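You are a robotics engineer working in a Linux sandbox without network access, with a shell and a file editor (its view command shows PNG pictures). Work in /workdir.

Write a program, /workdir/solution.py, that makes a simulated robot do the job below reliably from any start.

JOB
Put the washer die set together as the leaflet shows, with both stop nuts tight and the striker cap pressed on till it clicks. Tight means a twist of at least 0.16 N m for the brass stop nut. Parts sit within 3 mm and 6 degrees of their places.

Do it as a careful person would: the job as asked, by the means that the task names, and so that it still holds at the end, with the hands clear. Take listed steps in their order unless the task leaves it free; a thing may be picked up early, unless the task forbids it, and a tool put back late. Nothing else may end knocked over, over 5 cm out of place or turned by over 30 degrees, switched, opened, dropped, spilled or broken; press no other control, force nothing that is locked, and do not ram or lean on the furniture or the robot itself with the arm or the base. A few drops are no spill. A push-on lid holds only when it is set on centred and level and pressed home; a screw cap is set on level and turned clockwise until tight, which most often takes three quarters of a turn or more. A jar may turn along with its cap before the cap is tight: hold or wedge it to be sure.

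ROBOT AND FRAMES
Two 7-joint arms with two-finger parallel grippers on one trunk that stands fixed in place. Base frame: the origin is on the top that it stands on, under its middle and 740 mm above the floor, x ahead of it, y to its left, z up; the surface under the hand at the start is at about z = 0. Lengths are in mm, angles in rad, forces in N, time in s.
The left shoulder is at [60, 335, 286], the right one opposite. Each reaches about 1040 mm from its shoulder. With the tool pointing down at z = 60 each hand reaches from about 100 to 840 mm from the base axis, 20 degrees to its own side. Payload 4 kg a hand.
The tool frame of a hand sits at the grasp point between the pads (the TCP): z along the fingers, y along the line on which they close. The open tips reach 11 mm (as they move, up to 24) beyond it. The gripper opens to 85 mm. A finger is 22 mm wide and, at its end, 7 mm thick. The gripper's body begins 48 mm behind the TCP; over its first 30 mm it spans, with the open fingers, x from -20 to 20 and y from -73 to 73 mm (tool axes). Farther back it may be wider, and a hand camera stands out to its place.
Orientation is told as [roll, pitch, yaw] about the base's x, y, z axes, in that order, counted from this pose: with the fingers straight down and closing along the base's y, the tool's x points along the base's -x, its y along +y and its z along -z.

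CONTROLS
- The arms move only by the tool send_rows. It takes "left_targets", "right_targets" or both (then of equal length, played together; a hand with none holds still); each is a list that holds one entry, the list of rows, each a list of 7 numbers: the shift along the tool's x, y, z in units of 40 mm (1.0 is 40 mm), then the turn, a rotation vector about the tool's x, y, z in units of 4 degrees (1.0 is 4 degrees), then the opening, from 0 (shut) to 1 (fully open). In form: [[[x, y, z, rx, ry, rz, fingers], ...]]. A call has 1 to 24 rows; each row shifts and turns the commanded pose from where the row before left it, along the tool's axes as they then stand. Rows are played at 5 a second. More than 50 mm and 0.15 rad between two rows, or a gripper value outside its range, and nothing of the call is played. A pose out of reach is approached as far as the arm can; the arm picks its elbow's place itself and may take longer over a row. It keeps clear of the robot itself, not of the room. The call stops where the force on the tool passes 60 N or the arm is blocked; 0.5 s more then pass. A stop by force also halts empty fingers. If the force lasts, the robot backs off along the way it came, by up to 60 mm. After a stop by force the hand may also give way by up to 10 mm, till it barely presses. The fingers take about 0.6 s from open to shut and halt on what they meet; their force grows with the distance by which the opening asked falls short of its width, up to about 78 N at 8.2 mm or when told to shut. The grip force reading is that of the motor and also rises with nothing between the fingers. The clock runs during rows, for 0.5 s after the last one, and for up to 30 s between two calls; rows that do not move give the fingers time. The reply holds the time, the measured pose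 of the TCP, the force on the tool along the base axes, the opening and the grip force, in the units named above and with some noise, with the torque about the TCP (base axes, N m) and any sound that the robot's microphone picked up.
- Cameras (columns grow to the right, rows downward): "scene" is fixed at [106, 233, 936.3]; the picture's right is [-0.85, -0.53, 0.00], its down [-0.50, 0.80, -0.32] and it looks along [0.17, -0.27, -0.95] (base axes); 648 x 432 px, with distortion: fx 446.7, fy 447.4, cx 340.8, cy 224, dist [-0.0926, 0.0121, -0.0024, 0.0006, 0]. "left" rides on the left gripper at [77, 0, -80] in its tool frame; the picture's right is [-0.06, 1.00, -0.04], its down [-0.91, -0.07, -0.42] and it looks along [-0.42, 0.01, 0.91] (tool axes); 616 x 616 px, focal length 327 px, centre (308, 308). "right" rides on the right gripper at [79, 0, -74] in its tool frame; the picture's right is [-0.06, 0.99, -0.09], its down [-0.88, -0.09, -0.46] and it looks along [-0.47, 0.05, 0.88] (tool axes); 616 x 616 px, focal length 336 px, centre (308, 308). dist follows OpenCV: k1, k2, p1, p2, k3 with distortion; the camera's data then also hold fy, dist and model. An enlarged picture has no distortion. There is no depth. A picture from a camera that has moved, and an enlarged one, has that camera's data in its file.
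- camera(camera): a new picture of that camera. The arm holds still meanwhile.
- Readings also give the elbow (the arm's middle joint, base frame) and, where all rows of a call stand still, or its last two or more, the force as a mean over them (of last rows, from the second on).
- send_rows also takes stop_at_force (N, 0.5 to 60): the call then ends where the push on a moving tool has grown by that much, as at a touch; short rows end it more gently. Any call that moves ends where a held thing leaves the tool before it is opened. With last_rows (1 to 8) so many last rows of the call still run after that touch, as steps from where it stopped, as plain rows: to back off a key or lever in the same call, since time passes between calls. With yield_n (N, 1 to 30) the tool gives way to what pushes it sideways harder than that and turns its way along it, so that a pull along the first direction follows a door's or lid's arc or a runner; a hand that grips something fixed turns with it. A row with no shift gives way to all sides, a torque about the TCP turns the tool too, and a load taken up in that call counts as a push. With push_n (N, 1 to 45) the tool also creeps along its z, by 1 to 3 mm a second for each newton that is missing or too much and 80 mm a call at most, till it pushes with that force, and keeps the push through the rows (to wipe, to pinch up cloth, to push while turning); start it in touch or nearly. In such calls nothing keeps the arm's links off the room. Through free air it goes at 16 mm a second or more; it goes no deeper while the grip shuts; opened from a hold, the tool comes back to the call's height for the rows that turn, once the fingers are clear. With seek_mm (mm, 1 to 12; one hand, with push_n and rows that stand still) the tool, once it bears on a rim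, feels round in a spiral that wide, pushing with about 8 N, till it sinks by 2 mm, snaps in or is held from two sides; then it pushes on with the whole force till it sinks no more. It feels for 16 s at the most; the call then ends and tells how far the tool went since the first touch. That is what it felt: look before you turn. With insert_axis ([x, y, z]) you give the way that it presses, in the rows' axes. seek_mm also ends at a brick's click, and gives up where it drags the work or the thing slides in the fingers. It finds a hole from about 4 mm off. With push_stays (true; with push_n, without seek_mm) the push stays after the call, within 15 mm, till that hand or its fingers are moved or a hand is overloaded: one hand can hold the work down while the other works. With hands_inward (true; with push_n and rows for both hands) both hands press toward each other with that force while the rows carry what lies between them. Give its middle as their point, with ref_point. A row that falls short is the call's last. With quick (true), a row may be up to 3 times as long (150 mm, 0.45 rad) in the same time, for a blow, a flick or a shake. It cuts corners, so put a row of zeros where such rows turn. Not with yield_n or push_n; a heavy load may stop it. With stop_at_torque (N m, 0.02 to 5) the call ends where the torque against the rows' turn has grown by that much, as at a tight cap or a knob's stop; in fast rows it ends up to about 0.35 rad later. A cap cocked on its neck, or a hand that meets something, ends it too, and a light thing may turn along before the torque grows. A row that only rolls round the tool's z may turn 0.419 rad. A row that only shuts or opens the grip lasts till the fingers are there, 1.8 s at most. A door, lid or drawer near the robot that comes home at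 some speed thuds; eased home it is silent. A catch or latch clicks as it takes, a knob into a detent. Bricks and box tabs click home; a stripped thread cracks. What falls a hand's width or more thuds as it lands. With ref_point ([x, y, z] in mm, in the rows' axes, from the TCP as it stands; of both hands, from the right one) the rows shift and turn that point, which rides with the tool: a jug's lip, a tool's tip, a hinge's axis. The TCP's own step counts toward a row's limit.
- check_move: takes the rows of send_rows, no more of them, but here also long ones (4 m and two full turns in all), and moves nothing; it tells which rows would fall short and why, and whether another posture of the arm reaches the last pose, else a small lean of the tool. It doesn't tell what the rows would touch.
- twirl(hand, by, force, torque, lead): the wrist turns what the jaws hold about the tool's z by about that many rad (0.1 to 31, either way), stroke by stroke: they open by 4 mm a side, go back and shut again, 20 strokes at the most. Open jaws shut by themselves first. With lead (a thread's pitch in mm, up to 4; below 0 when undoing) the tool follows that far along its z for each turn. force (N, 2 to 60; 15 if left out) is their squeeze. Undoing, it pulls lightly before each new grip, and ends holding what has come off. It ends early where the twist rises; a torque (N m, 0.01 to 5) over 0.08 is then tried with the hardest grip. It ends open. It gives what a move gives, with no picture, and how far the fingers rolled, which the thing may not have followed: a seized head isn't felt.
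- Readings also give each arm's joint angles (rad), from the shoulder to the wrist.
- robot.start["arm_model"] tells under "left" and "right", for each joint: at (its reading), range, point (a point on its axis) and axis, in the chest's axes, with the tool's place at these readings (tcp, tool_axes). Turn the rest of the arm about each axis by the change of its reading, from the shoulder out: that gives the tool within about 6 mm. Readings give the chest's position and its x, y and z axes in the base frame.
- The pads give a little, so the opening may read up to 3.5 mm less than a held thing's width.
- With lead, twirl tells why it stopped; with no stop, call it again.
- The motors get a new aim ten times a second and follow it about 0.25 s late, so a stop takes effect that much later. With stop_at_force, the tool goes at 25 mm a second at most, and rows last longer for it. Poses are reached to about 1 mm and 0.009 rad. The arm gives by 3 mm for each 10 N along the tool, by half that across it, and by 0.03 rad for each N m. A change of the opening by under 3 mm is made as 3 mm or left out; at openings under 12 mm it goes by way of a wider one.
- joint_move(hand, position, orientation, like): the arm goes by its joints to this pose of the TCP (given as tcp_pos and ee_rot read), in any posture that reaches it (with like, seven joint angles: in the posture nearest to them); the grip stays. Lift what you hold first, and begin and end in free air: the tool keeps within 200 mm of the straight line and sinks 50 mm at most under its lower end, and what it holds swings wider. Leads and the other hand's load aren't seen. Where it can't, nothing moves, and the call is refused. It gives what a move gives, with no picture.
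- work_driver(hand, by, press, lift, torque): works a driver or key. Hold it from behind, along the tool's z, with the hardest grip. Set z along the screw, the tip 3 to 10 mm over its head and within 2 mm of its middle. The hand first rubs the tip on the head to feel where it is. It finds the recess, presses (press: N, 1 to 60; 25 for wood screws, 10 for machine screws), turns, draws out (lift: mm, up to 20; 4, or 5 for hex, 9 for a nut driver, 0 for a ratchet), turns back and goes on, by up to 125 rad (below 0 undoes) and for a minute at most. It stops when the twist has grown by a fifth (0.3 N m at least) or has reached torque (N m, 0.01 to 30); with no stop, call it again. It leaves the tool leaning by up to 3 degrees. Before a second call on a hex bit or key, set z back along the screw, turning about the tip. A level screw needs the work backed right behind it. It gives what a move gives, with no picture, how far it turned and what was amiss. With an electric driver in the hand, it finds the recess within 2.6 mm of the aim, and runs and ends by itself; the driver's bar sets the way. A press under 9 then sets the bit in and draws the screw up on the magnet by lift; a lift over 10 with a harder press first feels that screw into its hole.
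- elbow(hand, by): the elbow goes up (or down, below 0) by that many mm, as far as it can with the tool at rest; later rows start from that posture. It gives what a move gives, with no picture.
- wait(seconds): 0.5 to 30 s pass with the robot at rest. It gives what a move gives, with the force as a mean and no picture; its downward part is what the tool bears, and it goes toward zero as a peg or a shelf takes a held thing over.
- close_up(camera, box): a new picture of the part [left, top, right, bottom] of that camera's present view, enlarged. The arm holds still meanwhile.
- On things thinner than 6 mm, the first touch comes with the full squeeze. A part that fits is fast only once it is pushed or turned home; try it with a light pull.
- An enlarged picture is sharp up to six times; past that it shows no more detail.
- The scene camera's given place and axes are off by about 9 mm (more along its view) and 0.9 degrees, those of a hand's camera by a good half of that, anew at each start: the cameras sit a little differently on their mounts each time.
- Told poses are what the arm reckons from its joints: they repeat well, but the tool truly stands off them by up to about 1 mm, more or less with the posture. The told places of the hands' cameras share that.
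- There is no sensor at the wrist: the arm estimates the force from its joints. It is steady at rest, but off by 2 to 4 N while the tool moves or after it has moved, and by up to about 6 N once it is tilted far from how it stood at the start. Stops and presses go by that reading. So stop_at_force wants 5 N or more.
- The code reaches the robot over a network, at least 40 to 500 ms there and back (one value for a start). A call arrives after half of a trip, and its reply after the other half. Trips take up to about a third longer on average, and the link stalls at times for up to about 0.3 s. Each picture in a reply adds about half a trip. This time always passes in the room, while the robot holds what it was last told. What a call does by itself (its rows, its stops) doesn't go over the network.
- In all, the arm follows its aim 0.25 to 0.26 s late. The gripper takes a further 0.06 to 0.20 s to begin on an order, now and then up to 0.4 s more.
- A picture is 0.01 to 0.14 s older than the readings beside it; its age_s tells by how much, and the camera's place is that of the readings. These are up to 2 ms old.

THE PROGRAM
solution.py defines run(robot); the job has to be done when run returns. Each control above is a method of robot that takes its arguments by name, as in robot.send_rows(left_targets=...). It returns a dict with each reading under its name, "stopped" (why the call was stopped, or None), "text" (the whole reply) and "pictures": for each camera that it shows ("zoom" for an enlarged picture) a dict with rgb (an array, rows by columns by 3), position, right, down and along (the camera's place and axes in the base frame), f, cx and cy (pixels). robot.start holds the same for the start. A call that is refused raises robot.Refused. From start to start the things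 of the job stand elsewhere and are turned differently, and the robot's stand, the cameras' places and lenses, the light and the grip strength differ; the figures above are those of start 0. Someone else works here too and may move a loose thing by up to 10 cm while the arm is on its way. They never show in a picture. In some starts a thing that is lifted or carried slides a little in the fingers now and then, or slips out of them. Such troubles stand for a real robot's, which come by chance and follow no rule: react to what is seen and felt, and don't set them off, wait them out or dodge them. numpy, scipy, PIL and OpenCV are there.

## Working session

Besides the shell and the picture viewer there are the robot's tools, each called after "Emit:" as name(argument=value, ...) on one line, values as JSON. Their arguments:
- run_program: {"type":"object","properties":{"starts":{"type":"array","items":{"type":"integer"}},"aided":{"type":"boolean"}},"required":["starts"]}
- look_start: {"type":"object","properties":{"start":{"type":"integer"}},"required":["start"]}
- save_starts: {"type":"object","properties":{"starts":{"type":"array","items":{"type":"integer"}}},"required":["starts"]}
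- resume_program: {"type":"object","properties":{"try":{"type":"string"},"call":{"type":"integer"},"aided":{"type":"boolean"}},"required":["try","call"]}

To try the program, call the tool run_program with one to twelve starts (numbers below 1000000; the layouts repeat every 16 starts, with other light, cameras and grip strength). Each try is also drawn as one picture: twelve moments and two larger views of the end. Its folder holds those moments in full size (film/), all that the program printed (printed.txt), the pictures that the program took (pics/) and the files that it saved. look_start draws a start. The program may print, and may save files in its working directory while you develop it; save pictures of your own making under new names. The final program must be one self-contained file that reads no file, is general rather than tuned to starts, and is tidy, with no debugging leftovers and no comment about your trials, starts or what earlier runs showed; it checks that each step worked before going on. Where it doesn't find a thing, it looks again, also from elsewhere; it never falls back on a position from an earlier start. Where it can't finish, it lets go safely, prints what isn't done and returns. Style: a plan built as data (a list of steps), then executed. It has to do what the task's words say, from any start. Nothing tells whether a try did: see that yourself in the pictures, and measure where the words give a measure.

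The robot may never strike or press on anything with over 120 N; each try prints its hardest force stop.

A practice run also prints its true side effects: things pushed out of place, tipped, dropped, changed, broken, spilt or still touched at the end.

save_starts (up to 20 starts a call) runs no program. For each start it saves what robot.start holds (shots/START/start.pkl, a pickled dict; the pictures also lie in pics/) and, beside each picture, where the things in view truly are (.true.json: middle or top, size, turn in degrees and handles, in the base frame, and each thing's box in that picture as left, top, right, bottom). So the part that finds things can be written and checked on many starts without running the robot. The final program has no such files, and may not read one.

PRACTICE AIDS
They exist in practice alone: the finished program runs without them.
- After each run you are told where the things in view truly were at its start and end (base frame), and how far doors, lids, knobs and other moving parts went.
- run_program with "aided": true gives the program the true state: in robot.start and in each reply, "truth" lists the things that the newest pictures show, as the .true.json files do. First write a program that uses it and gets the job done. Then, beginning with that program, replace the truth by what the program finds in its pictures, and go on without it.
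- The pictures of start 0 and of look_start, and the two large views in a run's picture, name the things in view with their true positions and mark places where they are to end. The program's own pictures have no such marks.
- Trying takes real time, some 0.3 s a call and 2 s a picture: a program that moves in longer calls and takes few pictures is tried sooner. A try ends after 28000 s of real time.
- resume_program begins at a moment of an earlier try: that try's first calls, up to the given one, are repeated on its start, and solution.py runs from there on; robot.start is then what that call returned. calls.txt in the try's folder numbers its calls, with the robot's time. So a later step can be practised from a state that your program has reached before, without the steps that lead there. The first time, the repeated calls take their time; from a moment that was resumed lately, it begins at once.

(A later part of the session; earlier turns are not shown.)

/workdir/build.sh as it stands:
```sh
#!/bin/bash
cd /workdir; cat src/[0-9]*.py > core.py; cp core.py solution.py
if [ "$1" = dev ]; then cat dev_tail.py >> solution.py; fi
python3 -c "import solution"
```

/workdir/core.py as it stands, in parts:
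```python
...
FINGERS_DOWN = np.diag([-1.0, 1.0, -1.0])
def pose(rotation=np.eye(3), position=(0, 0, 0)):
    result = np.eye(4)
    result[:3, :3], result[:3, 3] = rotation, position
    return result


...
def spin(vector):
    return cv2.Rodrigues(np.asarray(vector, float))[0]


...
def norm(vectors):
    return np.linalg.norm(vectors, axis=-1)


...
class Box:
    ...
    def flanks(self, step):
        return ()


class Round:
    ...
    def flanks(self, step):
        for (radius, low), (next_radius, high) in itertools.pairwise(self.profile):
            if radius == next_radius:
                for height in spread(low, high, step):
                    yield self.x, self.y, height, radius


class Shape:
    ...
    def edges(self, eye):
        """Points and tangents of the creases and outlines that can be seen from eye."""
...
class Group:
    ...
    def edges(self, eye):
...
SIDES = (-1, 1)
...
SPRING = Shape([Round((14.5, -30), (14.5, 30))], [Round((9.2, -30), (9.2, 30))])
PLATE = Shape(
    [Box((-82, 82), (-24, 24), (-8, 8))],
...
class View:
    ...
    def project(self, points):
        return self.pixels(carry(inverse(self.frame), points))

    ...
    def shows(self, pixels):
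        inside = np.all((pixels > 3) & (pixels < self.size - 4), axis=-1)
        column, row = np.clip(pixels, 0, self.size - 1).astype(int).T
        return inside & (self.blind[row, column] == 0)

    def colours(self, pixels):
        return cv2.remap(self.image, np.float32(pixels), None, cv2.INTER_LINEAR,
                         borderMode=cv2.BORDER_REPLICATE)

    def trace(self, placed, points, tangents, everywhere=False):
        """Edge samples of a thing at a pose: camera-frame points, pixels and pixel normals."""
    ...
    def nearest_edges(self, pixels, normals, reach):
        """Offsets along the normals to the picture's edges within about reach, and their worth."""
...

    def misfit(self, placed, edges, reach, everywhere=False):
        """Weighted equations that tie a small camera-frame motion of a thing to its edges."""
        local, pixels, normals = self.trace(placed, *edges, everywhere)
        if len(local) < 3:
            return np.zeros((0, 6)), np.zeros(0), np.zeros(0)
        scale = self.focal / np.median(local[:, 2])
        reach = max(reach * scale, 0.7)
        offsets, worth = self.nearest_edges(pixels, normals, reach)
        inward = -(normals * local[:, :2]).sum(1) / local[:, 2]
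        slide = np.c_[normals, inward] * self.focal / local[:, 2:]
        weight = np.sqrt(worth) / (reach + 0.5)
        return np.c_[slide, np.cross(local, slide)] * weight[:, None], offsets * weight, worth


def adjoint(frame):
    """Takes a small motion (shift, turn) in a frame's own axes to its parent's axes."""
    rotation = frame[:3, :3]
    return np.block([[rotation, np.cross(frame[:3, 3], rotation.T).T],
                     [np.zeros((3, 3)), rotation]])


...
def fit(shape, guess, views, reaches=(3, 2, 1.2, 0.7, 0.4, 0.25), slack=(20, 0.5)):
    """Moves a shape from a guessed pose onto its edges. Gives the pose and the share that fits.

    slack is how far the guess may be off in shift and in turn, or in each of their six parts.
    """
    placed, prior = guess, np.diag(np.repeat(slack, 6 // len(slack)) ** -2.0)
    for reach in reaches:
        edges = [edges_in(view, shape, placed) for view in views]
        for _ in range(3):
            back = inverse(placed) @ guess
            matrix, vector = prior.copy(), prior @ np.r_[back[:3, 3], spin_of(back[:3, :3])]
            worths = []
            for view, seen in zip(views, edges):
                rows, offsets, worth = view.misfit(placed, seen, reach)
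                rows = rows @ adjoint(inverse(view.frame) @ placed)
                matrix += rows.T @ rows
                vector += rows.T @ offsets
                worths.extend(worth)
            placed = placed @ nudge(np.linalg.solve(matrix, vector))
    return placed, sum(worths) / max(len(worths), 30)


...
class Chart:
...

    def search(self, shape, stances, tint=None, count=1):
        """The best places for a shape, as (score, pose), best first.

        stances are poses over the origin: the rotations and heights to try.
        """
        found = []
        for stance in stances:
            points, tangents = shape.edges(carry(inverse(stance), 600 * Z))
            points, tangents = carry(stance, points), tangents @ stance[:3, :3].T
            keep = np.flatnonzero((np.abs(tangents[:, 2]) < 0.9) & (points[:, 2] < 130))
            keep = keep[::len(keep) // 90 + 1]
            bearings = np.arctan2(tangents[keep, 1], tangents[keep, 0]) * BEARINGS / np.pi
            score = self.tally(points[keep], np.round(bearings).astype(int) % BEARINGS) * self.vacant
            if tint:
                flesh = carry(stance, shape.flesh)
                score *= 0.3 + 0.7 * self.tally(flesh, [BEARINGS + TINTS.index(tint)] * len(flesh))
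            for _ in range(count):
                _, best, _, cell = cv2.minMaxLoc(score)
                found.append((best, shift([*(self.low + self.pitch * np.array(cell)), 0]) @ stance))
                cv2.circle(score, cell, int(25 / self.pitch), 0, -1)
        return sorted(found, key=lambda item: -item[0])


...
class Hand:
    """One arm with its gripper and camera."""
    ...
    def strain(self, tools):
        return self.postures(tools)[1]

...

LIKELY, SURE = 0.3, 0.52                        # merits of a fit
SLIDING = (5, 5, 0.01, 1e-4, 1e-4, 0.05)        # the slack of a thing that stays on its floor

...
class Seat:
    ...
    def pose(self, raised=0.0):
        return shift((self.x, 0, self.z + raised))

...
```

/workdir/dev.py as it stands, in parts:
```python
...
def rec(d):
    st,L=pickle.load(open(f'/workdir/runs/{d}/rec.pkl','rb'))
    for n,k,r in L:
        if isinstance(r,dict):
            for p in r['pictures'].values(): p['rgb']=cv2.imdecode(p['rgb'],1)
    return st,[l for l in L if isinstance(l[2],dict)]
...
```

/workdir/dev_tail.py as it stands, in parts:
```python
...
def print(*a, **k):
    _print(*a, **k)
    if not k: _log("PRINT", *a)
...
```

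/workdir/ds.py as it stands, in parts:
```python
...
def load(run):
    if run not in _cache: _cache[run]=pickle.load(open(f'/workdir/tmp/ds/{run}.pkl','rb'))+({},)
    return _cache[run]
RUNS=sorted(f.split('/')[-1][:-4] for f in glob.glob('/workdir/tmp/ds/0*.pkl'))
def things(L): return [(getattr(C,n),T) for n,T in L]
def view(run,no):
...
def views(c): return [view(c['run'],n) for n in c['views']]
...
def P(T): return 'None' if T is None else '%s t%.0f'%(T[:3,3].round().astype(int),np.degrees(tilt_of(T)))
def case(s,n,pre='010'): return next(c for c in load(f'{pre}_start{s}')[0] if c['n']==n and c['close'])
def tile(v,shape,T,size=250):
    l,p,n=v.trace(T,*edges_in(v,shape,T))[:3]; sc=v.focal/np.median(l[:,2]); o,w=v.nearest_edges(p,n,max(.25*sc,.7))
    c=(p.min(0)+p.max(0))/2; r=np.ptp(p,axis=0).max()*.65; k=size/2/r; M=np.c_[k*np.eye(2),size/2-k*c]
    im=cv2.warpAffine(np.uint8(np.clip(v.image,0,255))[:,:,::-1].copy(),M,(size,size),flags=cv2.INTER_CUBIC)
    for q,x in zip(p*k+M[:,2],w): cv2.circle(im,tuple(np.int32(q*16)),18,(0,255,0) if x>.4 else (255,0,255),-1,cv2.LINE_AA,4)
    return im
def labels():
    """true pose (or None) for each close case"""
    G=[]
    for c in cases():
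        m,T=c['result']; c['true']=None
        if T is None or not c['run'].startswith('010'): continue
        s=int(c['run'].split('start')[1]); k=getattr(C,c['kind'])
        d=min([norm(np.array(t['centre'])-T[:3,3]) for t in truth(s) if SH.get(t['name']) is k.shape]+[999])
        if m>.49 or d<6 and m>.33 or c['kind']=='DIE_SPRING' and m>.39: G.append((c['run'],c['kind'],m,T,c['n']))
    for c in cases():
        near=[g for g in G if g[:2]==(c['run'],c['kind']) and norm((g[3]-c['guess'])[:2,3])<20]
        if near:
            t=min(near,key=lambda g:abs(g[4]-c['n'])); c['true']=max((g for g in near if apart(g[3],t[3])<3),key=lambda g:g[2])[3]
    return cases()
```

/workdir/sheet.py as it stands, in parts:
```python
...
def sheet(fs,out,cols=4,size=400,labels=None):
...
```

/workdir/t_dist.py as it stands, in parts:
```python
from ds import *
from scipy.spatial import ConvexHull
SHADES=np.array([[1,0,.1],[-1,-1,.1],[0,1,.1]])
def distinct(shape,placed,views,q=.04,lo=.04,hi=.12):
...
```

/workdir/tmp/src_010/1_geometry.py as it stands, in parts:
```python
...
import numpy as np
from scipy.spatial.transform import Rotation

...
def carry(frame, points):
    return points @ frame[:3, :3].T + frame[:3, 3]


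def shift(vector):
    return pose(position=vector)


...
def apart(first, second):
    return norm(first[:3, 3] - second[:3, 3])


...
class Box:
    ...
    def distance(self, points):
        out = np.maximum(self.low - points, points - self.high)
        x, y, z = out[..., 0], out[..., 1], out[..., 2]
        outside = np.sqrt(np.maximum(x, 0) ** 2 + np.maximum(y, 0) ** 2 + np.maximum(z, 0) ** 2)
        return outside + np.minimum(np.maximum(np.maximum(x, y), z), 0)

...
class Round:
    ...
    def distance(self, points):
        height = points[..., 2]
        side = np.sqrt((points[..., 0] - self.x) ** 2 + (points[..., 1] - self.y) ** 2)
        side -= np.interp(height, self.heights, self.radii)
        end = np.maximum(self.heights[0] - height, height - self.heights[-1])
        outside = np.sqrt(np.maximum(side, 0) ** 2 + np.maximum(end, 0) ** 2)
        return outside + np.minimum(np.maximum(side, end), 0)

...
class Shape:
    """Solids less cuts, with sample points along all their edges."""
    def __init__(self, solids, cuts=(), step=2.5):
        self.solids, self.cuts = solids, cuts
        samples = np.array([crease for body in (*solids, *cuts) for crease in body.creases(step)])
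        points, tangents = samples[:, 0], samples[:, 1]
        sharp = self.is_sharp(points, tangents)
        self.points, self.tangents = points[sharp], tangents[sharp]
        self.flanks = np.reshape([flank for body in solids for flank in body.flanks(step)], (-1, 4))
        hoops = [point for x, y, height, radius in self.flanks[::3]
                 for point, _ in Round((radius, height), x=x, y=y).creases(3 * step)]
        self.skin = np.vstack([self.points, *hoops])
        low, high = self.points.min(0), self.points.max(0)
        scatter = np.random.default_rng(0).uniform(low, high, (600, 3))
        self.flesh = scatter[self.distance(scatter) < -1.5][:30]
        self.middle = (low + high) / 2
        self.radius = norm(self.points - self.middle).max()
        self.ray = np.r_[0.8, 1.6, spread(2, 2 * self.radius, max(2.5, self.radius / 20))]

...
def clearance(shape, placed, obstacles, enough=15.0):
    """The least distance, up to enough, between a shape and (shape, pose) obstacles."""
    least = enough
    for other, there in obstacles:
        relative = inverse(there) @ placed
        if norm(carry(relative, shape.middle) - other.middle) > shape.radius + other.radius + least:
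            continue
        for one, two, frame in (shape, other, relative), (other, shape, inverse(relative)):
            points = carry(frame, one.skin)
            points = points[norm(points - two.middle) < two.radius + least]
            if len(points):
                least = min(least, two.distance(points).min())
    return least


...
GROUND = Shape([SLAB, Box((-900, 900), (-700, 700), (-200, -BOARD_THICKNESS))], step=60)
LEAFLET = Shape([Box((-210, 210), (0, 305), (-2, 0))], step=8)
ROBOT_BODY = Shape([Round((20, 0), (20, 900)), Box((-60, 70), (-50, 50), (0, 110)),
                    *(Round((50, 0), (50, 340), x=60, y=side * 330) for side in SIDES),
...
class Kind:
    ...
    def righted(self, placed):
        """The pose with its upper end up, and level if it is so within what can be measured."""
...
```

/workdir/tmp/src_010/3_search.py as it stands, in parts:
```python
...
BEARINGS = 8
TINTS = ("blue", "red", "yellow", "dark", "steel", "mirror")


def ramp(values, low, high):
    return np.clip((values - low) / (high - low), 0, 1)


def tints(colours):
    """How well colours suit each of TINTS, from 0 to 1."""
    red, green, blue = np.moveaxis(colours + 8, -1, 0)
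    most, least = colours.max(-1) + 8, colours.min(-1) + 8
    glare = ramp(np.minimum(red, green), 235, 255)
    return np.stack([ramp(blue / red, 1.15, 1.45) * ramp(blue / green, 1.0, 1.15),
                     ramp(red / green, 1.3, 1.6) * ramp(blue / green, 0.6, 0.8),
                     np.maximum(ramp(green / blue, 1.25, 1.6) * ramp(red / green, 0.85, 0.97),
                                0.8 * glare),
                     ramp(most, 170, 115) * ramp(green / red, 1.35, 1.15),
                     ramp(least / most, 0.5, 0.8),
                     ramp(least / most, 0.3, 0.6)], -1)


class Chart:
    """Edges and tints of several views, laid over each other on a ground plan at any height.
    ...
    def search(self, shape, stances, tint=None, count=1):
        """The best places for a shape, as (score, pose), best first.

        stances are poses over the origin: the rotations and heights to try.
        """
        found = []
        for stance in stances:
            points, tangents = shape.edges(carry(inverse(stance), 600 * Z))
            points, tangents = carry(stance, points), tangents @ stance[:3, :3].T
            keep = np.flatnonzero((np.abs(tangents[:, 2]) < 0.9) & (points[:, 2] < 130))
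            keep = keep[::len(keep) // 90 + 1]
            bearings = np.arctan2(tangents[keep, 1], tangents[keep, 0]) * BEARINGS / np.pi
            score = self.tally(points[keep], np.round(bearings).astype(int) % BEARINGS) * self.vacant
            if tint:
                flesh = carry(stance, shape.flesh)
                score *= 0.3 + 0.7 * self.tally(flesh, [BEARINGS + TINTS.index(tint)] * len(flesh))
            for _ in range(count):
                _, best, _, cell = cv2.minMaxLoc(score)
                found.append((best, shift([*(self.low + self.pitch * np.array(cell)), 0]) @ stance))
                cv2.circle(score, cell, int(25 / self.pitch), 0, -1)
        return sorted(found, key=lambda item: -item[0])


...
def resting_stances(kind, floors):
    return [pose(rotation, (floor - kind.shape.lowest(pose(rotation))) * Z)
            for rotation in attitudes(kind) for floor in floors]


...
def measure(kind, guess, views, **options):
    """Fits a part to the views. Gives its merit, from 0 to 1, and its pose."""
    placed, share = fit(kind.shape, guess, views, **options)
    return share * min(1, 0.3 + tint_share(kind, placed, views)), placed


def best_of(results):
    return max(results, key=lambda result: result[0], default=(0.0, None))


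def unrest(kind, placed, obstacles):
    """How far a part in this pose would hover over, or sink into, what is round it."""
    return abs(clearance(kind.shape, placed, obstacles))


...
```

```bash
cd /workdir && python3 - <<'E'
import re
def sub(f,a,b,n=1):
    s=open(f).read(); assert s.count(a)>=1,(f,a); open(f,'w').write(s.replace(a,b))
g='src/1_geometry.py'
sub(g,"from scipy.spatial.transform import Rotation","from scipy.spatial import ConvexHull\nfrom scipy.spatial.transform import Rotation")
sub(g,"""        self.skin = np.vstack([self.points, *hoops])
        low, high = self.points.min(0), self.points.max(0)
        scatter = np.random.default_rng(0).uniform(low, high, (600, 3))
        self.flesh = scatter[self.distance(scatter) < -1.5][:30]
""","""        low, high = self.points.min(0), self.points.max(0)
        scatter = np.random.default_rng(0).uniform(low, high, (600, 3))
        self.flesh = scatter[self.distance(scatter) < -1.5][:40]
        self.probes = np.vstack([self.points, self.flesh, *hoops])
""")
sub(g,"one.skin","one.probes")
sub(g,"LEAFLET = Shape([Box((-210, 210), (0, 305), (-2, 0))], step=8)","LEAFLET = Shape([Box((-210, 210), (0, 305), (-2, 0))], step=8)\nLEAFLET_STAND = Shape([Box((-210, 210), (0, 305), (-25, 0))], step=8)")
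s=open('src/3_search.py').read()
s=s[:s.index("def unrest(")]+'''def distinctness(shape, placed, views):
    """The share of a thing's pixels whose colours are not also found just round it."""
    shares = []
    for view in views:
        within, outline = (view.project(carry(placed, points)) for points in (shape.flesh, shape.points))
        within, margin = within[view.shows(within)], 8 * view.focal / apart(view.frame, placed)
        if len(within):
            axes = np.linspace(outline.min(0) - margin, outline.max(0) + margin, 28).T
            grid, sides = np.dstack(np.meshgrid(*axes)).reshape(-1, 2), ConvexHull(outline).equations
            off = (grid @ sides[:, :2].T + sides[:, 2]).max(1) / margin
            around = grid[(off > 0.25) & (off < 1)]
            within, around = (np.log(view.colours(pixels[None])[0] + 12) @ HUES_AND_SHADE
                              for pixels in (within, around))
            nearest = np.sort(cdist(within, around), axis=1)[:, len(around) // 25]
            shares.extend(ramp(nearest, 0.04, 0.12))
    return np.mean(shares) if shares else 0.0


def rests(shape, placed, obstacles, give):
    """Tells whether a thing lies on something, to within give, and takes no other thing's room."""
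    supports = [thing for thing in obstacles if thing[0] is not LEAFLET_STAND]
    return (all(apart(placed, there) > 15 for other, there in obstacles if other is shape)
            and clearance(shape, placed, obstacles, 0) > -give
            and clearance(shape, shift(-give * Z) @ placed, supports, 0) < 0)


def appraise(kind, guess, views, obstacles, **options):
    """Like measure, for a loose part: it also has to rest somewhere and stand out from the ground."""
    merit, placed = measure(kind, guess, views, **options)
    merit *= min(1, 0.2 + 1.2 * distinctness(kind.shape, placed, views))
    return merit * (1 if rests(kind.shape, placed, obstacles, 5) else 0.3), placed


def sift(kind, results):
    """The (merit, pose) results, best first, less those that overlap a better one."""
    kept = []
    for merit, placed in ranked(results):
        others = [(kind.shape, other) for _, other in kept]
        if all(apart(placed, other) > 15 for _, other in others) \\
                and clearance(kind.shape, placed, others) > -2.5:
            kept.append((merit, placed))
    return kept


def sightings(kind, chart, views, floors, obstacles, each):
    """Poses in which a part may rest among the obstacles, as (merit, pose), best first.

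    each is how many attitudes are tried at one place.
    """
    found = chart.search(kind.shape, resting_stances(kind, floors), kind.tint, 5)[:400]
    tried = []
    for _, guess in ranked((score * distinctness(kind.shape, guess, views), guess)
                           for score, guess in found):
        if len(tried) < 36 and sum(apart(guess, other) < 20 for other in tried) < each \\
                and rests(kind.shape, guess, obstacles, 6):
            tried.append(guess)
    return ranked(appraise(kind, guess, views, obstacles, reaches=(2.5, 1.5, 0.8), slack=(4, 0.2))
                  for guess in tried)


def locate(kind, guess, span, views, floors, obstacles):
    """The best (merit, pose) of a part within span of a guess, from close views."""
    chart = Chart(views, guess[:2, 3] - span - 15, guess[:2, 3] + span + 15, 1.5)
    found = [placed for _, placed in sightings(kind, chart, views, floors, obstacles, 24)[:3]]
    return best_of(appraise(kind, kind.righted(placed), views, obstacles, reaches=FINE)
                   for placed in (guess, *found))
'''
s=s.replace('''def best_of(results):
    return max(results, key=lambda result: result[0], default=(0.0, None))


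''','')
s=s.replace('''def tints(colours):''','''def ranked(results):
    """(score, pose) results, best first."""
    return sorted(results, key=lambda result: -result[0])


def best_of(results):
    return ranked(results)[0]


def tints(colours):''')
s=s.replace("return sorted(found, key=lambda item: -item[0])","return ranked(found)")
s=s.replace('''"mirror")

''','''"mirror")
HUES_AND_SHADE = np.array([[1, 0, 0.1], [-1, -1, 0.1], [0, 1, 0.1]])    # from the logarithms of rgb
FINE = (2, 1.2, 0.7, 0.4, 0.25)

''',1)
open('src/3_search.py','w').write(s)
sub(g,"from scipy.spatial.transform","from scipy.spatial.distance import cdist\nfrom scipy.spatial.transform")
sub('ds.py',"(getattr(C,n),T)","(getattr(C,'LEAFLET_STAND' if n=='LEAFLET' else n),T)")
E
cat > ed.py <<'E'
def sub(f,a,b):
    f=f if '.' in f else __import__('glob').glob(f'/workdir/src/{f}_*.py')[0]
    s=open(f).read(); assert s.count(a)==1,(f,s.count(a),a); open(f,'w').write(s.replace(a,b))
def cut(f,a,z,b):
    """replaces from the start of a up to the start of z (None: the end)"""
    f=f if '.' in f else __import__('glob').glob(f'/workdir/src/{f}_*.py')[0]
    s=open(f).read(); i=s.index(a); j=s.index(z,i+1) if z else len(s); open(f,'w').write(s[:i]+b+s[j:])
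E
./build.sh; cat > t_loc.py <<'E'
import os; os.environ['OMP_NUM_THREADS']=os.environ['OPENBLAS_NUM_THREADS']='1'
from ds import *
import sys,time,multiprocessing as mp
cv2.setNumThreads(0)
L=labels(); sel=[]; seen={}
for c in L:
    key=(c['run'],c['kind'],tuple((c['guess'][:2,3]//40)),c['result'][0]>.55); seen[key]=seen.get(key,0)+1
    if seen[key]<=(1 if key[3] else 4) and (len(sys.argv)<2 or any(a in c['kind'] or a in c['run'] for a in sys.argv[1:])): sel.append(c)
def one(i):
    c=sel[i]; V=views(c); t=time.process_time()
    return C.locate(getattr(C,c['kind']),c['guess'],c['span'],V,c['floors'],things(c['obstacles'])),time.process_time()-t
with mp.Pool(2) as p: R=p.map(one,range(len(sel)),1)
pickle.dump({(c['run'],c['n']):r[0] for c,r in zip(sel,R)},open('tmp/loc.pkl','wb'))
S={}
for c,((m,T),t) in zip(sel,R):
    tr=c['true']; ok=tr is not None and apart(T,tr)<2.5 and abs(T[:3,2]@tr[:3,2])>.98
    S.setdefault((c['kind'],'F' if tr is None else 'T' if ok else 'W'),[]).append((m,t))
    if (tr is None and m>.25) or (tr is not None and (not ok or m<.36)): print(c['run'][:3],c['run'][9:],c['n'],c['kind'][-6:],'%.2f'%m,P(T),'true',P(tr),'was %.2f'%c['result'][0])
for k in sorted(S): print(k,len(S[k]),np.quantile(np.array(S[k])[:,0],[0,.1,.5,1]),'cpu %.1f'%np.mean(np.array(S[k])[:,1]))
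E
time timeout 570 python3 t_loc.py
```

```text
010 11 38 SPRING 0.46 [384 261   5] t89 true None was 0.45
010 11 42 SPRING 0.13 [304  95  25] t14 true [306 104  32] t0 was 0.80
010 11 47 _PUNCH 0.20 [ 521 -138   11] t97 true [ 519 -145    5] t86 was 0.24
010 11 70 _PUNCH 0.24 [ 521 -138   12] t94 true [ 519 -145    5] t86 was 0.24
010 11 246 OP_NUT 0.35 [ 189 -272    1] t2 true [ 189 -272    1] t0 was 0.35
010 11 317 _PUNCH 0.24 [ 519 -138   10] t89 true [ 519 -145    5] t86 was 0.27
010 13 42 SPRING 0.40 [110 248  10] t89 true None was 0.38
010 13 46 SPRING 0.44 [109 248   9] t90 true None was 0.00
010 13 180 SPRING 0.29 [108 249   8] t85 true None was 0.00
010 13 225 SPRING 0.14 [159 141  37] t23 true [166 133  37] t0 was 0.66
010 13 264 SPRING 0.43 [109 248   9] t90 true None was 0.37
010 13 307 SPRING 0.38 [109 248  10] t90 true None was 0.38
010 13 311 SPRING 0.45 [109 248  10] t89 true None was 0.40
010 6 42 SPRING 0.45 [144 221   9] t90 true None was 0.45
010 6 212 _PLATE 0.62 [221 303  13] t23 true None was 0.00
010 6 340 _PLATE 0.58 [221 303  14] t24 true None was 0.00
010 6 467 _PLATE 0.67 [221 303  13] t23 true None was 0.67
010 9 42 SPRING 0.46 [318 301   3] t90 true None was 0.45
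010 9 46 SPRING 0.32 [318 300   6] t86 true [318 301   3] t90 was 0.40
010 9 78 SPRING 0.46 [318 301   3] t90 true None was 0.48
010 9 189 SPRING 0.45 [318 301   3] t90 true None was 0.43
010 9 198 SPRING 0.22 [ 419 -239   33] t0 true [ 419 -239   32] t0 was 0.73
010 9 279 SPRING 0.44 [318 301   3] t90 true None was 0.43
010 9 335 SPRING 0.42 [318 301   4] t90 true None was 0.41
010 9 502 OP_NUT 0.22 [221 -95  11] t46 true [221 -95  17] t90 was 0.19
010 9 529 OP_NUT 0.21 [220 -97  13] t23 true [221 -95  17] t90 was 0.20
010 9 551 OP_NUT 0.13 [366 -29 111] t65 true [359 -70  64] t88 was 0.00
010 9 589 OP_NUT 0.20 [219 -98  14] t38 true [221 -95  17] t90 was 0.20
('BLANKING_PUNCH', 'F') 17 [0.04 0.04 0.08 0.22] cpu 3.3
('BLANKING_PUNCH', 'T') 13 [0.41 0.44 0.69 0.77] cpu 3.1
('BLANKING_PUNCH', 'W') 3 [0.2  0.2  0.24 0.24] cpu 3.3
('DIE_RING', 'T') 12 [0.59 0.6  0.73 0.8 ] cpu 3.0
('DIE_SPRING', 'F') 16 [0.2  0.24 0.44 0.46] cpu 1.9
('DIE_SPRING', 'T') 31 [0.22 0.42 0.67 0.77] cpu 2.4
('DIE_SPRING', 'W') 3 [0.13 0.13 0.14 0.32] cpu 1.8
('PUNCH_PLATE', 'F') 26 [0.04 0.05 0.09 0.67] cpu 6.1
('PUNCH_PLATE', 'T') 12 [0.59 0.61 0.65 0.7 ] cpu 6.0
('STOP_NUT', 'F') 23 [0.02 0.03 0.06 0.19] cpu 2.2
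('STOP_NUT', 'T') 36 [0.35 0.49 0.59 0.76] cpu 2.2
('STOP_NUT', 'W') 4 [0.13 0.15 0.21 0.22] cpu 2.2
('STRIKER_CAP', 'T') 12 [0.67 0.71 0.81 0.89] cpu 2.5
('STRIPPER', 'T') 13 [0.7  0.71 0.77 0.81] cpu 5.3
real	6m10.280s
user	12m8.657s
sys	0m1.526s
```

```bash
cd /workdir && cat > t_rank.py <<'E'
from ds import *
import sys
L=labels()
for a in sys.argv[1:]:
    s,n=map(int,a.split('/')); c=case(s,n); V=views(c); k=getattr(C,c['kind']); g=c['guess']; sp=c['span']; ob=things(c['obstacles'])
    m,tr=appraise(k,c['true'],V,ob); print(a,'seeded %.2f'%m,P(tr),'clear',[ (n[:4],round(clearance(k.shape,tr,[o]),1)) for (n,_),o in zip(c['obstacles'],ob) if clearance(k.shape,tr,[o])<6])
    ch=Chart(V,g[:2,3]-sp-15,g[:2,3]+sp+15,1.5); F=ch.search(k.shape,resting_stances(k,c['floors']),k.tint,5); j=0
    print('  top %.2f'%F[0][0],P(F[0][1]))
    for i,(sc,T) in enumerate(F):
        if apart(T,tr)<8 and T[:3,2]@tr[:3,2]>.93 and j<4:
            j+=1; m,U=appraise(k,T,V,ob,reaches=(2.5,1.5,.8),slack=(4,.2)); print('  rank',i,'%.2f'%sc,P(T),'rests',rests(k.shape,T,ob,6),'d %.2f'%distinctness(k.shape,T,V),'-> %.2f'%m,P(U))
E
python3 t_rank.py 11/47 11/70 11/317 9/502 9/589
```

```text
11/47 seeded 0.38 [ 519 -145    7] t81 clear [('GROU', np.float64(-0.8)), ('LEAF', np.float64(0.5))]
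  top 0.41 [ 535 -145    5] t88
  rank 108 0.24 [ 519 -148   14] t68 rests True d 0.55 -> 0.24 [ 519 -149   11] t75
  rank 165 0.22 [ 520 -138    5] t88 rests True d 0.20 -> 0.15 [ 521 -138    4] t83
  rank 176 0.22 [ 517 -142   14] t68 rests True d 0.47 -> 0.24 [ 520 -141   11] t78
11/70 seeded 0.53 [ 520 -145    7] t82 clear [('GROU', np.float64(-0.2)), ('LEAF', np.float64(-0.1))]
  top 0.40 [ 536 -140    5] t88
  rank 39 0.29 [ 519 -140   14] t68 rests True d 0.51 -> 0.29 [ 520 -139   14] t80
  rank 226 0.22 [ 518 -148   14] t68 rests True d 0.60 -> 0.23 [ 519 -149   11] t76
11/317 seeded 0.41 [ 518 -144    5] t85 clear [('GROU', np.float64(-2.0)), ('LEAF', np.float64(1.2))]
  top 0.43 [ 535 -141    5] t88
9/502 seeded 0.48 [221 -94  17] t90 clear [('GROU', np.float64(1.4))]
  top 0.35 [220 -94  14] t45
  rank 74 0.27 [226 -96  16] t88 rests True d 0.96 -> 0.37 [226 -95  17] t90
  rank 119 0.25 [220 -96  16] t88 rests True d 1.00 -> 0.62 [221 -94  18] t90
9/589 seeded 0.49 [221 -94  18] t90 clear [('GROU', np.float64(1.5))]
  top 0.34 [220 -94  14] t45
  rank 65 0.27 [226 -96  16] t88 rests True d 0.95 -> 0.37 [226 -95  18] t90
  rank 116 0.25 [220 -96  16] t88 rests True d 0.99 -> 0.62 [221 -94  18] t90
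```

```bash
cd /workdir && python3 - <<'E'
from ed import *
cut('3',"def sightings(",None,'''def candidates(kind, chart, views, floors, obstacles, spacing):
    """Yields rough poses in which a part may rest among the obstacles, the likeliest first."""
    found = chart.search(kind.shape, resting_stances(kind, floors), kind.tint, 5, spacing)[:500]
    for _, guess in ranked((score * distinctness(kind.shape, guess, views), guess)
                           for score, guess in found):
        if rests(kind.shape, guess, obstacles, 6):
            yield guess


def sightings(kind, chart, views, floors, obstacles):
    """The places where an overview seems to show a part, as (merit, pose), best first."""
    tried = []
    for guess in candidates(kind, chart, views, floors, obstacles, 25):
        if sum(apart(guess, other) < 20 for other in tried) < 5:
            tried.append(guess)
        if len(tried) == 36:
            break
    return sift(kind, (appraise(kind, guess, views, obstacles, **ROUGHLY) for guess in tried))


def locate(kind, expected, span, views, floors, obstacles):
    """The best (merit, pose) of a part within span of where it is expected, from close views."""
    chart = Chart(views, expected[:2, 3] - span - 15, expected[:2, 3] + span + 15, 1.5)
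    guesses = candidates(kind, chart, views, floors, obstacles, 5)
    results = [appraise(kind, expected, views, obstacles)]
    for count in 20, 180:
        rough = ranked(appraise(kind, guess, views, obstacles, **ROUGHLY)
                       for guess in itertools.islice(guesses, count))
        results += [appraise(kind, kind.righted(placed), views, obstacles, **FINELY)
                    for _, placed in rough[:3]]
        if best_of(results)[0] > SURE:
            break
    merit, placed = best_of(results)
    return merit, kind.righted(placed)
''')
sub('3',"FINE = (2, 1.2, 0.7, 0.4, 0.25)\n","""LIKELY, SURE = 0.28, 0.42                                               # merits of a fit
ROUGHLY = {"reaches": (2.5, 1.5, 0.8), "slack": (4, 0.2)}
FINELY = {"reaches": (1.2, 0.7, 0.4, 0.25)}
""")
sub('3',"tint=None, count=1):","tint=None, count=1, spacing=0):")
sub('3',"""        stances are poses over the origin: the rotations and heights to try.
""","""        stances are poses over the origin: the rotations and heights to try. Each gives count
        places, at least spacing apart.
""")
sub('3',"int(25 / self.pitch)","int(spacing / self.pitch)")
sub('6',"LIKELY, SURE = 0.3, 0.52                        # merits of a fit\n","")
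E
./build.sh; time timeout 570 python3 t_loc.py start11 start9 start13
```

```text
010 11 38 SPRING 0.45 [384 261   5] t89 true None was 0.45
010 11 42 SPRING 0.20 [292 110  24] t90 true [306 104  32] t0 was 0.80
010 11 51 _PUNCH 0.29 [ 522 -145    7] t76 true None was 0.21
010 11 74 _PUNCH 0.26 [ 522 -145    6] t76 true None was 0.22
010 11 399 _PUNCH 0.35 [ 519 -145    4] t84 true None was 0.25
010 13 42 SPRING 0.39 [110 248  10] t90 true None was 0.38
010 13 46 SPRING 0.44 [109 248   9] t90 true None was 0.00
010 13 94 SPRING 0.42 [109 248  10] t90 true None was 0.21
010 13 180 SPRING 0.40 [109 248   9] t89 true None was 0.00
010 13 225 SPRING 0.15 [159 126  36] t19 true [166 133  37] t0 was 0.66
010 13 264 SPRING 0.39 [109 248   9] t90 true None was 0.37
010 13 268 SPRING 0.39 [129 247  10] t79 true None was 0.16
010 13 307 SPRING 0.38 [129 247  11] t79 true None was 0.38
010 13 311 SPRING 0.41 [109 248  10] t89 true None was 0.40
010 9 42 SPRING 0.47 [318 301   3] t90 true None was 0.45
010 9 50 SPRING 0.40 [318 302   3] t90 true None was 0.06
010 9 78 SPRING 0.46 [318 301   3] t90 true None was 0.48
010 9 189 SPRING 0.45 [318 301   3] t90 true None was 0.43
010 9 198 SPRING 0.21 [ 419 -239   33] t0 true [ 419 -239   32] t0 was 0.73
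010 9 279 SPRING 0.43 [318 301   3] t90 true None was 0.43
010 9 335 SPRING 0.42 [318 301   4] t90 true None was 0.41
010 9 546 OP_NUT 0.26 [334 -53 116] t82 true None was 0.36
010 9 551 OP_NUT 0.18 [342 -22  61] t85 true [359 -70  64] t88 was 0.00
('BLANKING_PUNCH', 'F') 17 [0.04 0.05 0.12 0.35] cpu 7.2
('BLANKING_PUNCH', 'T') 7 [0.41 0.41 0.43 0.76] cpu 6.2
('DIE_RING', 'T') 3 [0.58 0.61 0.74 0.79] cpu 1.8
('DIE_SPRING', 'F') 15 [0.38 0.39 0.42 0.47] cpu 4.9
('DIE_SPRING', 'T') 12 [0.21 0.4  0.45 0.79] cpu 2.6
('DIE_SPRING', 'W') 2 [0.15 0.16 0.18 0.2 ] cpu 6.5
('PUNCH_PLATE', 'T') 2 [0.66 0.66 0.67 0.67] cpu 4.3
('STOP_NUT', 'F') 14 [0.   0.01 0.05 0.26] cpu 4.7
('STOP_NUT', 'T') 10 [0.36 0.48 0.52 0.64] cpu 4.2
('STOP_NUT', 'W') 1 [0.18 0.18 0.18 0.18] cpu 6.6
('STRIKER_CAP', 'T') 3 [0.79 0.8  0.83 0.87] cpu 1.6
('STRIPPER', 'T') 4 [0.71 0.72 0.76 0.81] cpu 3.8
real	3m40.583s
user	7m14.566s
sys	0m0.885s
```

```bash
cd /workdir && python3 - <<'E'
from ds import *
R=pickle.load(open('tmp/loc.pkl','rb')); ims=[];lab=[]
for s,n in (13,268),(13,307),(13,264),(11,47):
    c=case(s,n); m,T=R[c['run'],n]; k=getattr(C,c['kind']); V=views(c)
    print(P(c['guess']),[ (n,P(T)) for n,T in c['obstacles'] if n=='SPRING'])
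    for v in V: ims.append(tile(v,k.shape,T)); lab.append('%d %.2f d%.2f'%(n,m,distinctness(k.shape,T,[v])))
sheet.sheet(ims,'tmp/a.jpg',4,250,lab)
E
```

```text
[133 246  24] t21 [('SPRING', '[166 133  38] t0')]
[127 238  26] t48 [('SPRING', '[167 133  38] t0')]
[ 78 252  12] t85 [('SPRING', '[166 133  38] t0')]
[ 516 -142   17] t64 [('SPRING', '[306 104  33] t0'), ('SPRING', '[306 104  32] t0')]
```

View /workdir/tmp/a.jpg

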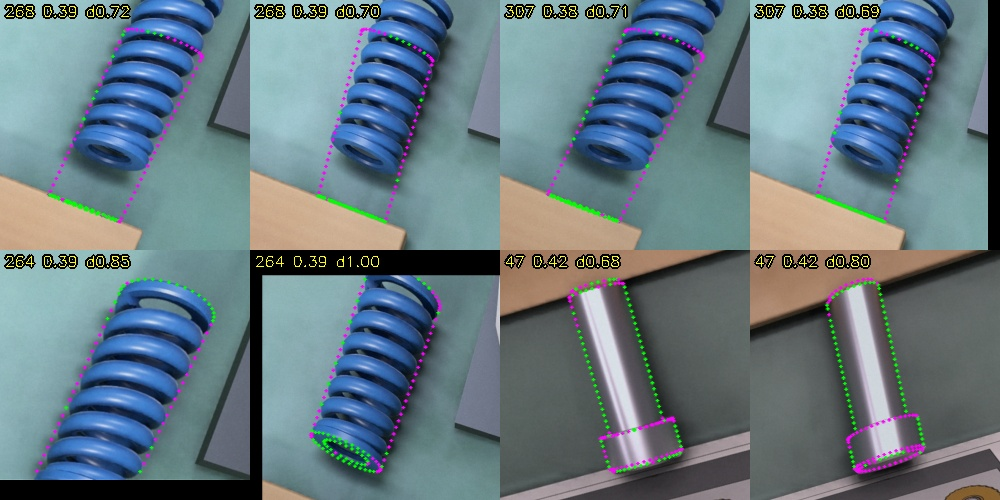

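```bash
cd /workdir && python3 - <<'E'
from ed import *
cut('2',"    def misfit(","def adjoint",'''    def misfit(self, placed, edges, reach, everywhere=False):
        """Weighted equations that tie a small camera-frame motion of a thing to its edges.

        Also gives how much of the edges is matched, and how much is in view.
        """
        local, pixels, normals = self.trace(placed, *edges, everywhere)
        if len(local) < 3:
            return np.zeros((0, 6)), np.zeros(0), np.zeros(2)
        scale = self.focal / np.median(local[:, 2])
        reach = max(reach * scale, 0.7)
        offsets, worth = self.nearest_edges(pixels, normals, reach)
        inward = -(normals * local[:, :2]).sum(1) / local[:, 2]
        slide = np.c_[normals, inward] * self.focal / local[:, 2:]
        weight = np.sqrt(worth) / (reach + 0.5)
        length = 1 / np.maximum(1 - cdist(pixels, pixels) / (2.5 * scale), 0).sum(1)
        return (np.c_[slide, np.cross(local, slide)] * weight[:, None], offsets * weight,
                np.array([length @ worth, length.sum()]))


''')
sub('2',"            worths = []\n","            lengths = np.zeros(2)\n")
sub('2',"rows, offsets, worth = view.misfit(placed, seen, reach)","rows, offsets, length = view.misfit(placed, seen, reach)")
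sub('2',"                worths.extend(worth)\n","                lengths += length\n")
sub('2',"sum(worths) / max(len(worths), 30)","lengths[0] / max(lengths[1], 25)")
sub('1',"PLATE = Shape(","SPRING.flanks = SPRING.flanks[1::3]     # a coil has little of a straight outline\nPLATE = Shape(")
sub('3',"min(1, 0.2 + 1.2 * distinctness","min(1, 0.2 + distinctness")
sub('ds.py',"norm((g[3]-c['guess'])[:2,3])<20]","norm((g[3]-c['guess'])[:2,3])<32 and not any(getattr(C,n) is getattr(C,g[1]).shape and apart(T,g[3])<10 for n,T in c['obstacles'])]")
E
./build.sh; (time python3 t_loc.py) > tmp/loc.txt 2>&1 &
```

```text
(no output)
```

```bash
cd /workdir && grep -h -o "heard[^/]*" runs/010_*/log.txt runs/009_*/log.txt | sort | uniq -c; grep -h "left the tool" runs/010_*/log.txt | sed 's/  */ /g' | cut -c1-100; python3 - <<'E'
from dev import *
st,L=rec('010_start5')
for c,k,r in L:
    if 'heard' in r['text']: print({a:b for a,b in r.items() if not a.startswith(('left','right','chest','text'))})
E
sleep 420; cat tmp/loc.txt
```

```text
      7 heard: snap
      2 heard: thud
[161 468s] send_rows left {} pos [273.6 12.8 168.9] F [-1.2, 0.5, 1.6] gap 38.8 | stopped in row 9 (
[161 468s] PRINT slide the punch plate on the posts: the left hand was stopped: stopped in row 9 (le
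[322 1079s] send_rows left {} pos [ 270.1 -131.4 175.8] F [0.4, -0.1, 2.5] gap 20.7 | stopped in row
[322 1079s] PRINT set the second stop nut on its stud: the left hand was stopped: stopped in row 19 
[154 370s] send_rows left {} pos [265.8 37.6 148.3] F [1.4, 1.1, -0.8] gap 39.3 | stopped in row 5 (
[154 370s] PRINT slide the punch plate on the posts: the left hand was stopped: stopped in row 5 (le
[136 372s] send_rows left {} pos [249.4 62.9 60.2] F [0.9, 0.0, 1.1] gap 38.9 | stopped in row 4 (le
[136 372s] PRINT slide the punch plate on the posts: the left hand was stopped: stopped in row 4 (le
[113 319s] send_rows left {} pos [443.2 365.7 46.8] F [-0.9, -2.8, 0.4] gap 35.3 | stopped in row 21
[113 319s] PRINT set the stripper bridge on its dowels: the left hand was stopped: stopped in row 21
[167 480s] send_rows right {} pos [ 419.1 -240.1 197.1] F [-2.8, -2.2, -2.3] gap 19.9 | stopped in r
[167 480s] PRINT slip the first spring on its post: the right hand was stopped: stopped in row 5 (ri
[440 1239s] send_rows right {} pos [ 208.7 -159.7 139.1] F [1.4, -0.8, -2.7] gap 20.7 | stopped in r
[440 1239s] PRINT set the first stop nut on its stud: the right hand was stopped: stopped in row 4 (
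{'stopped': None, 'time_s': 1036.0, 'heard': 'snap', 'pictures': {}}
010 11 51 _PUNCH 0.30 [ 522 -145    7] t76 true None was 0.21
010 11 74 _PUNCH 0.26 [ 522 -145    6] t76 true None was 0.22
010 13 180 SPRING 0.48 [109 248   9] t89 true None was 0.00
010 13 311 SPRING 0.53 [109 248  10] t89 true None was 0.40
010 4 38 SPRING 0.37 [141 243  10] t89 true [141 243  13] t89 was 0.37
010 6 212 _PLATE 0.55 [221 303  13] t23 true None was 0.00
010 6 340 _PLATE 0.52 [221 303  14] t24 true None was 0.00
010 6 467 _PLATE 0.59 [221 303  13] t23 true None was 0.67
010 7 55 OP_NUT 0.26 [311 214  18] t35 true None was 0.00
010 9 551 OP_NUT 0.14 [342 -22  61] t85 true [359 -70  64] t88 was 0.00
010 9 561 OP_NUT 0.18 [369 -47  61] t27 true [359 -70  64] t88 was 0.70
('BLANKING_PUNCH', 'F') 16 [0.03 0.04 0.09 0.3 ] cpu 7.7
('BLANKING_PUNCH', 'T') 17 [0.38 0.46 0.65 0.75] cpu 2.9
('DIE_RING', 'T') 12 [0.61 0.63 0.76 0.8 ] cpu 2.1
('DIE_SPRING', 'F') 6 [0.14 0.14 0.22 0.53] cpu 5.6
('DIE_SPRING', 'T') 43 [0.4  0.48 0.54 0.81] cpu 1.7
('DIE_SPRING', 'W') 1 [0.37 0.37 0.37 0.37] cpu 6.1
('PUNCH_PLATE', 'F') 26 [0.04 0.04 0.08 0.59] cpu 9.0
('PUNCH_PLATE', 'T') 12 [0.61 0.61 0.67 0.72] cpu 4.7
('STOP_NUT', 'F') 22 [0.   0.01 0.06 0.26] cpu 6.0
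('STOP_NUT', 'T') 39 [0.37 0.49 0.6  0.76] cpu 2.4
('STOP_NUT', 'W') 2 [0.14 0.15 0.16 0.18] cpu 7.6
('STRIKER_CAP', 'T') 12 [0.66 0.74 0.83 0.92] cpu 1.8
('STRIPPER', 'T') 13 [0.71 0.72 0.82 0.84] cpu 4.0

real	7m46.977s
user	15m19.458s
sys	0m1.628s
```

```bash
cd /workdir && python3 - <<'E'
from ds import *
R=pickle.load(open('tmp/loc.pkl','rb')); S={}
for c in labels():
    if (c['run'],c['n']) in R and R[c['run'],c['n']][0]>.33:
        k=getattr(C,c['kind']); S.setdefault(c['kind'],[]).append(clearance(k.shape,R[c['run'],c['n']][1],things(c['obstacles'][:1])))
for k in S: print(k,np.quantile(S[k],[0,.1,.5,.9,1]))
st,_=rec('010_start5'); H=[Hand(types.SimpleNamespace(start=st),n) for n in ('left','right')]
for div in 500,800:
  for cx in 40,100,200,450,560,660:
    row=[]
    for cy in 0,150,335,450,600:
        w=0
        for side in SIDES:
            wanted=cx+60+30*side; x=np.clip(wanted,300,500)
            w=max(w,H[0].strain(pose(spin(.3*Z)@spin((.15+(x-wanted)/div)*Y)@FINGERS_DOWN,(x,cy+90*side,300)))[0])
        row.append(w)
    print(div,cx,np.array(row))
E
```

```text
DIE_RING [-0.09 -0.02  0.51  0.86  1.09]
STRIPPER [-0.51 -0.21  0.17  0.82  0.89]
DIE_SPRING [-2.88 -1.15 -0.02  0.65  1.08]
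PUNCH_PLATE [-1.31 -0.93 -0.14  0.45  1.36]
STRIKER_CAP [-0.27 -0.08  0.48  1.19  2.49]
STOP_NUT [-0.99 -0.04  0.94  1.43  2.93]
BLANKING_PUNCH [-1.88 -1.76 -0.23  0.68  1.02]
500 40 [0.06 0.09 0.36 0.63 0.87]
500 100 [0.08 0.12 0.25 0.63 0.73]
500 200 [0.12 0.16 0.21 0.64 0.54]
500 450 [0.2  0.03 0.1  0.53 0.49]
500 560 [0.05 0.08 0.09 0.33 0.29]
500 660 [0.06 0.11 0.13 0.22 0.23]
800 40 [0.08 0.12 0.25 0.64 0.7 ]
800 100 [0.09 0.14 0.22 0.72 0.65]
800 200 [0.12 0.17 0.2  0.64 0.48]
800 450 [0.2  0.02 0.11 0.6  0.49]
800 560 [0.12 0.07 0.08 0.4  0.33]
800 660 [0.03 0.08 0.09 0.32 0.26]
```

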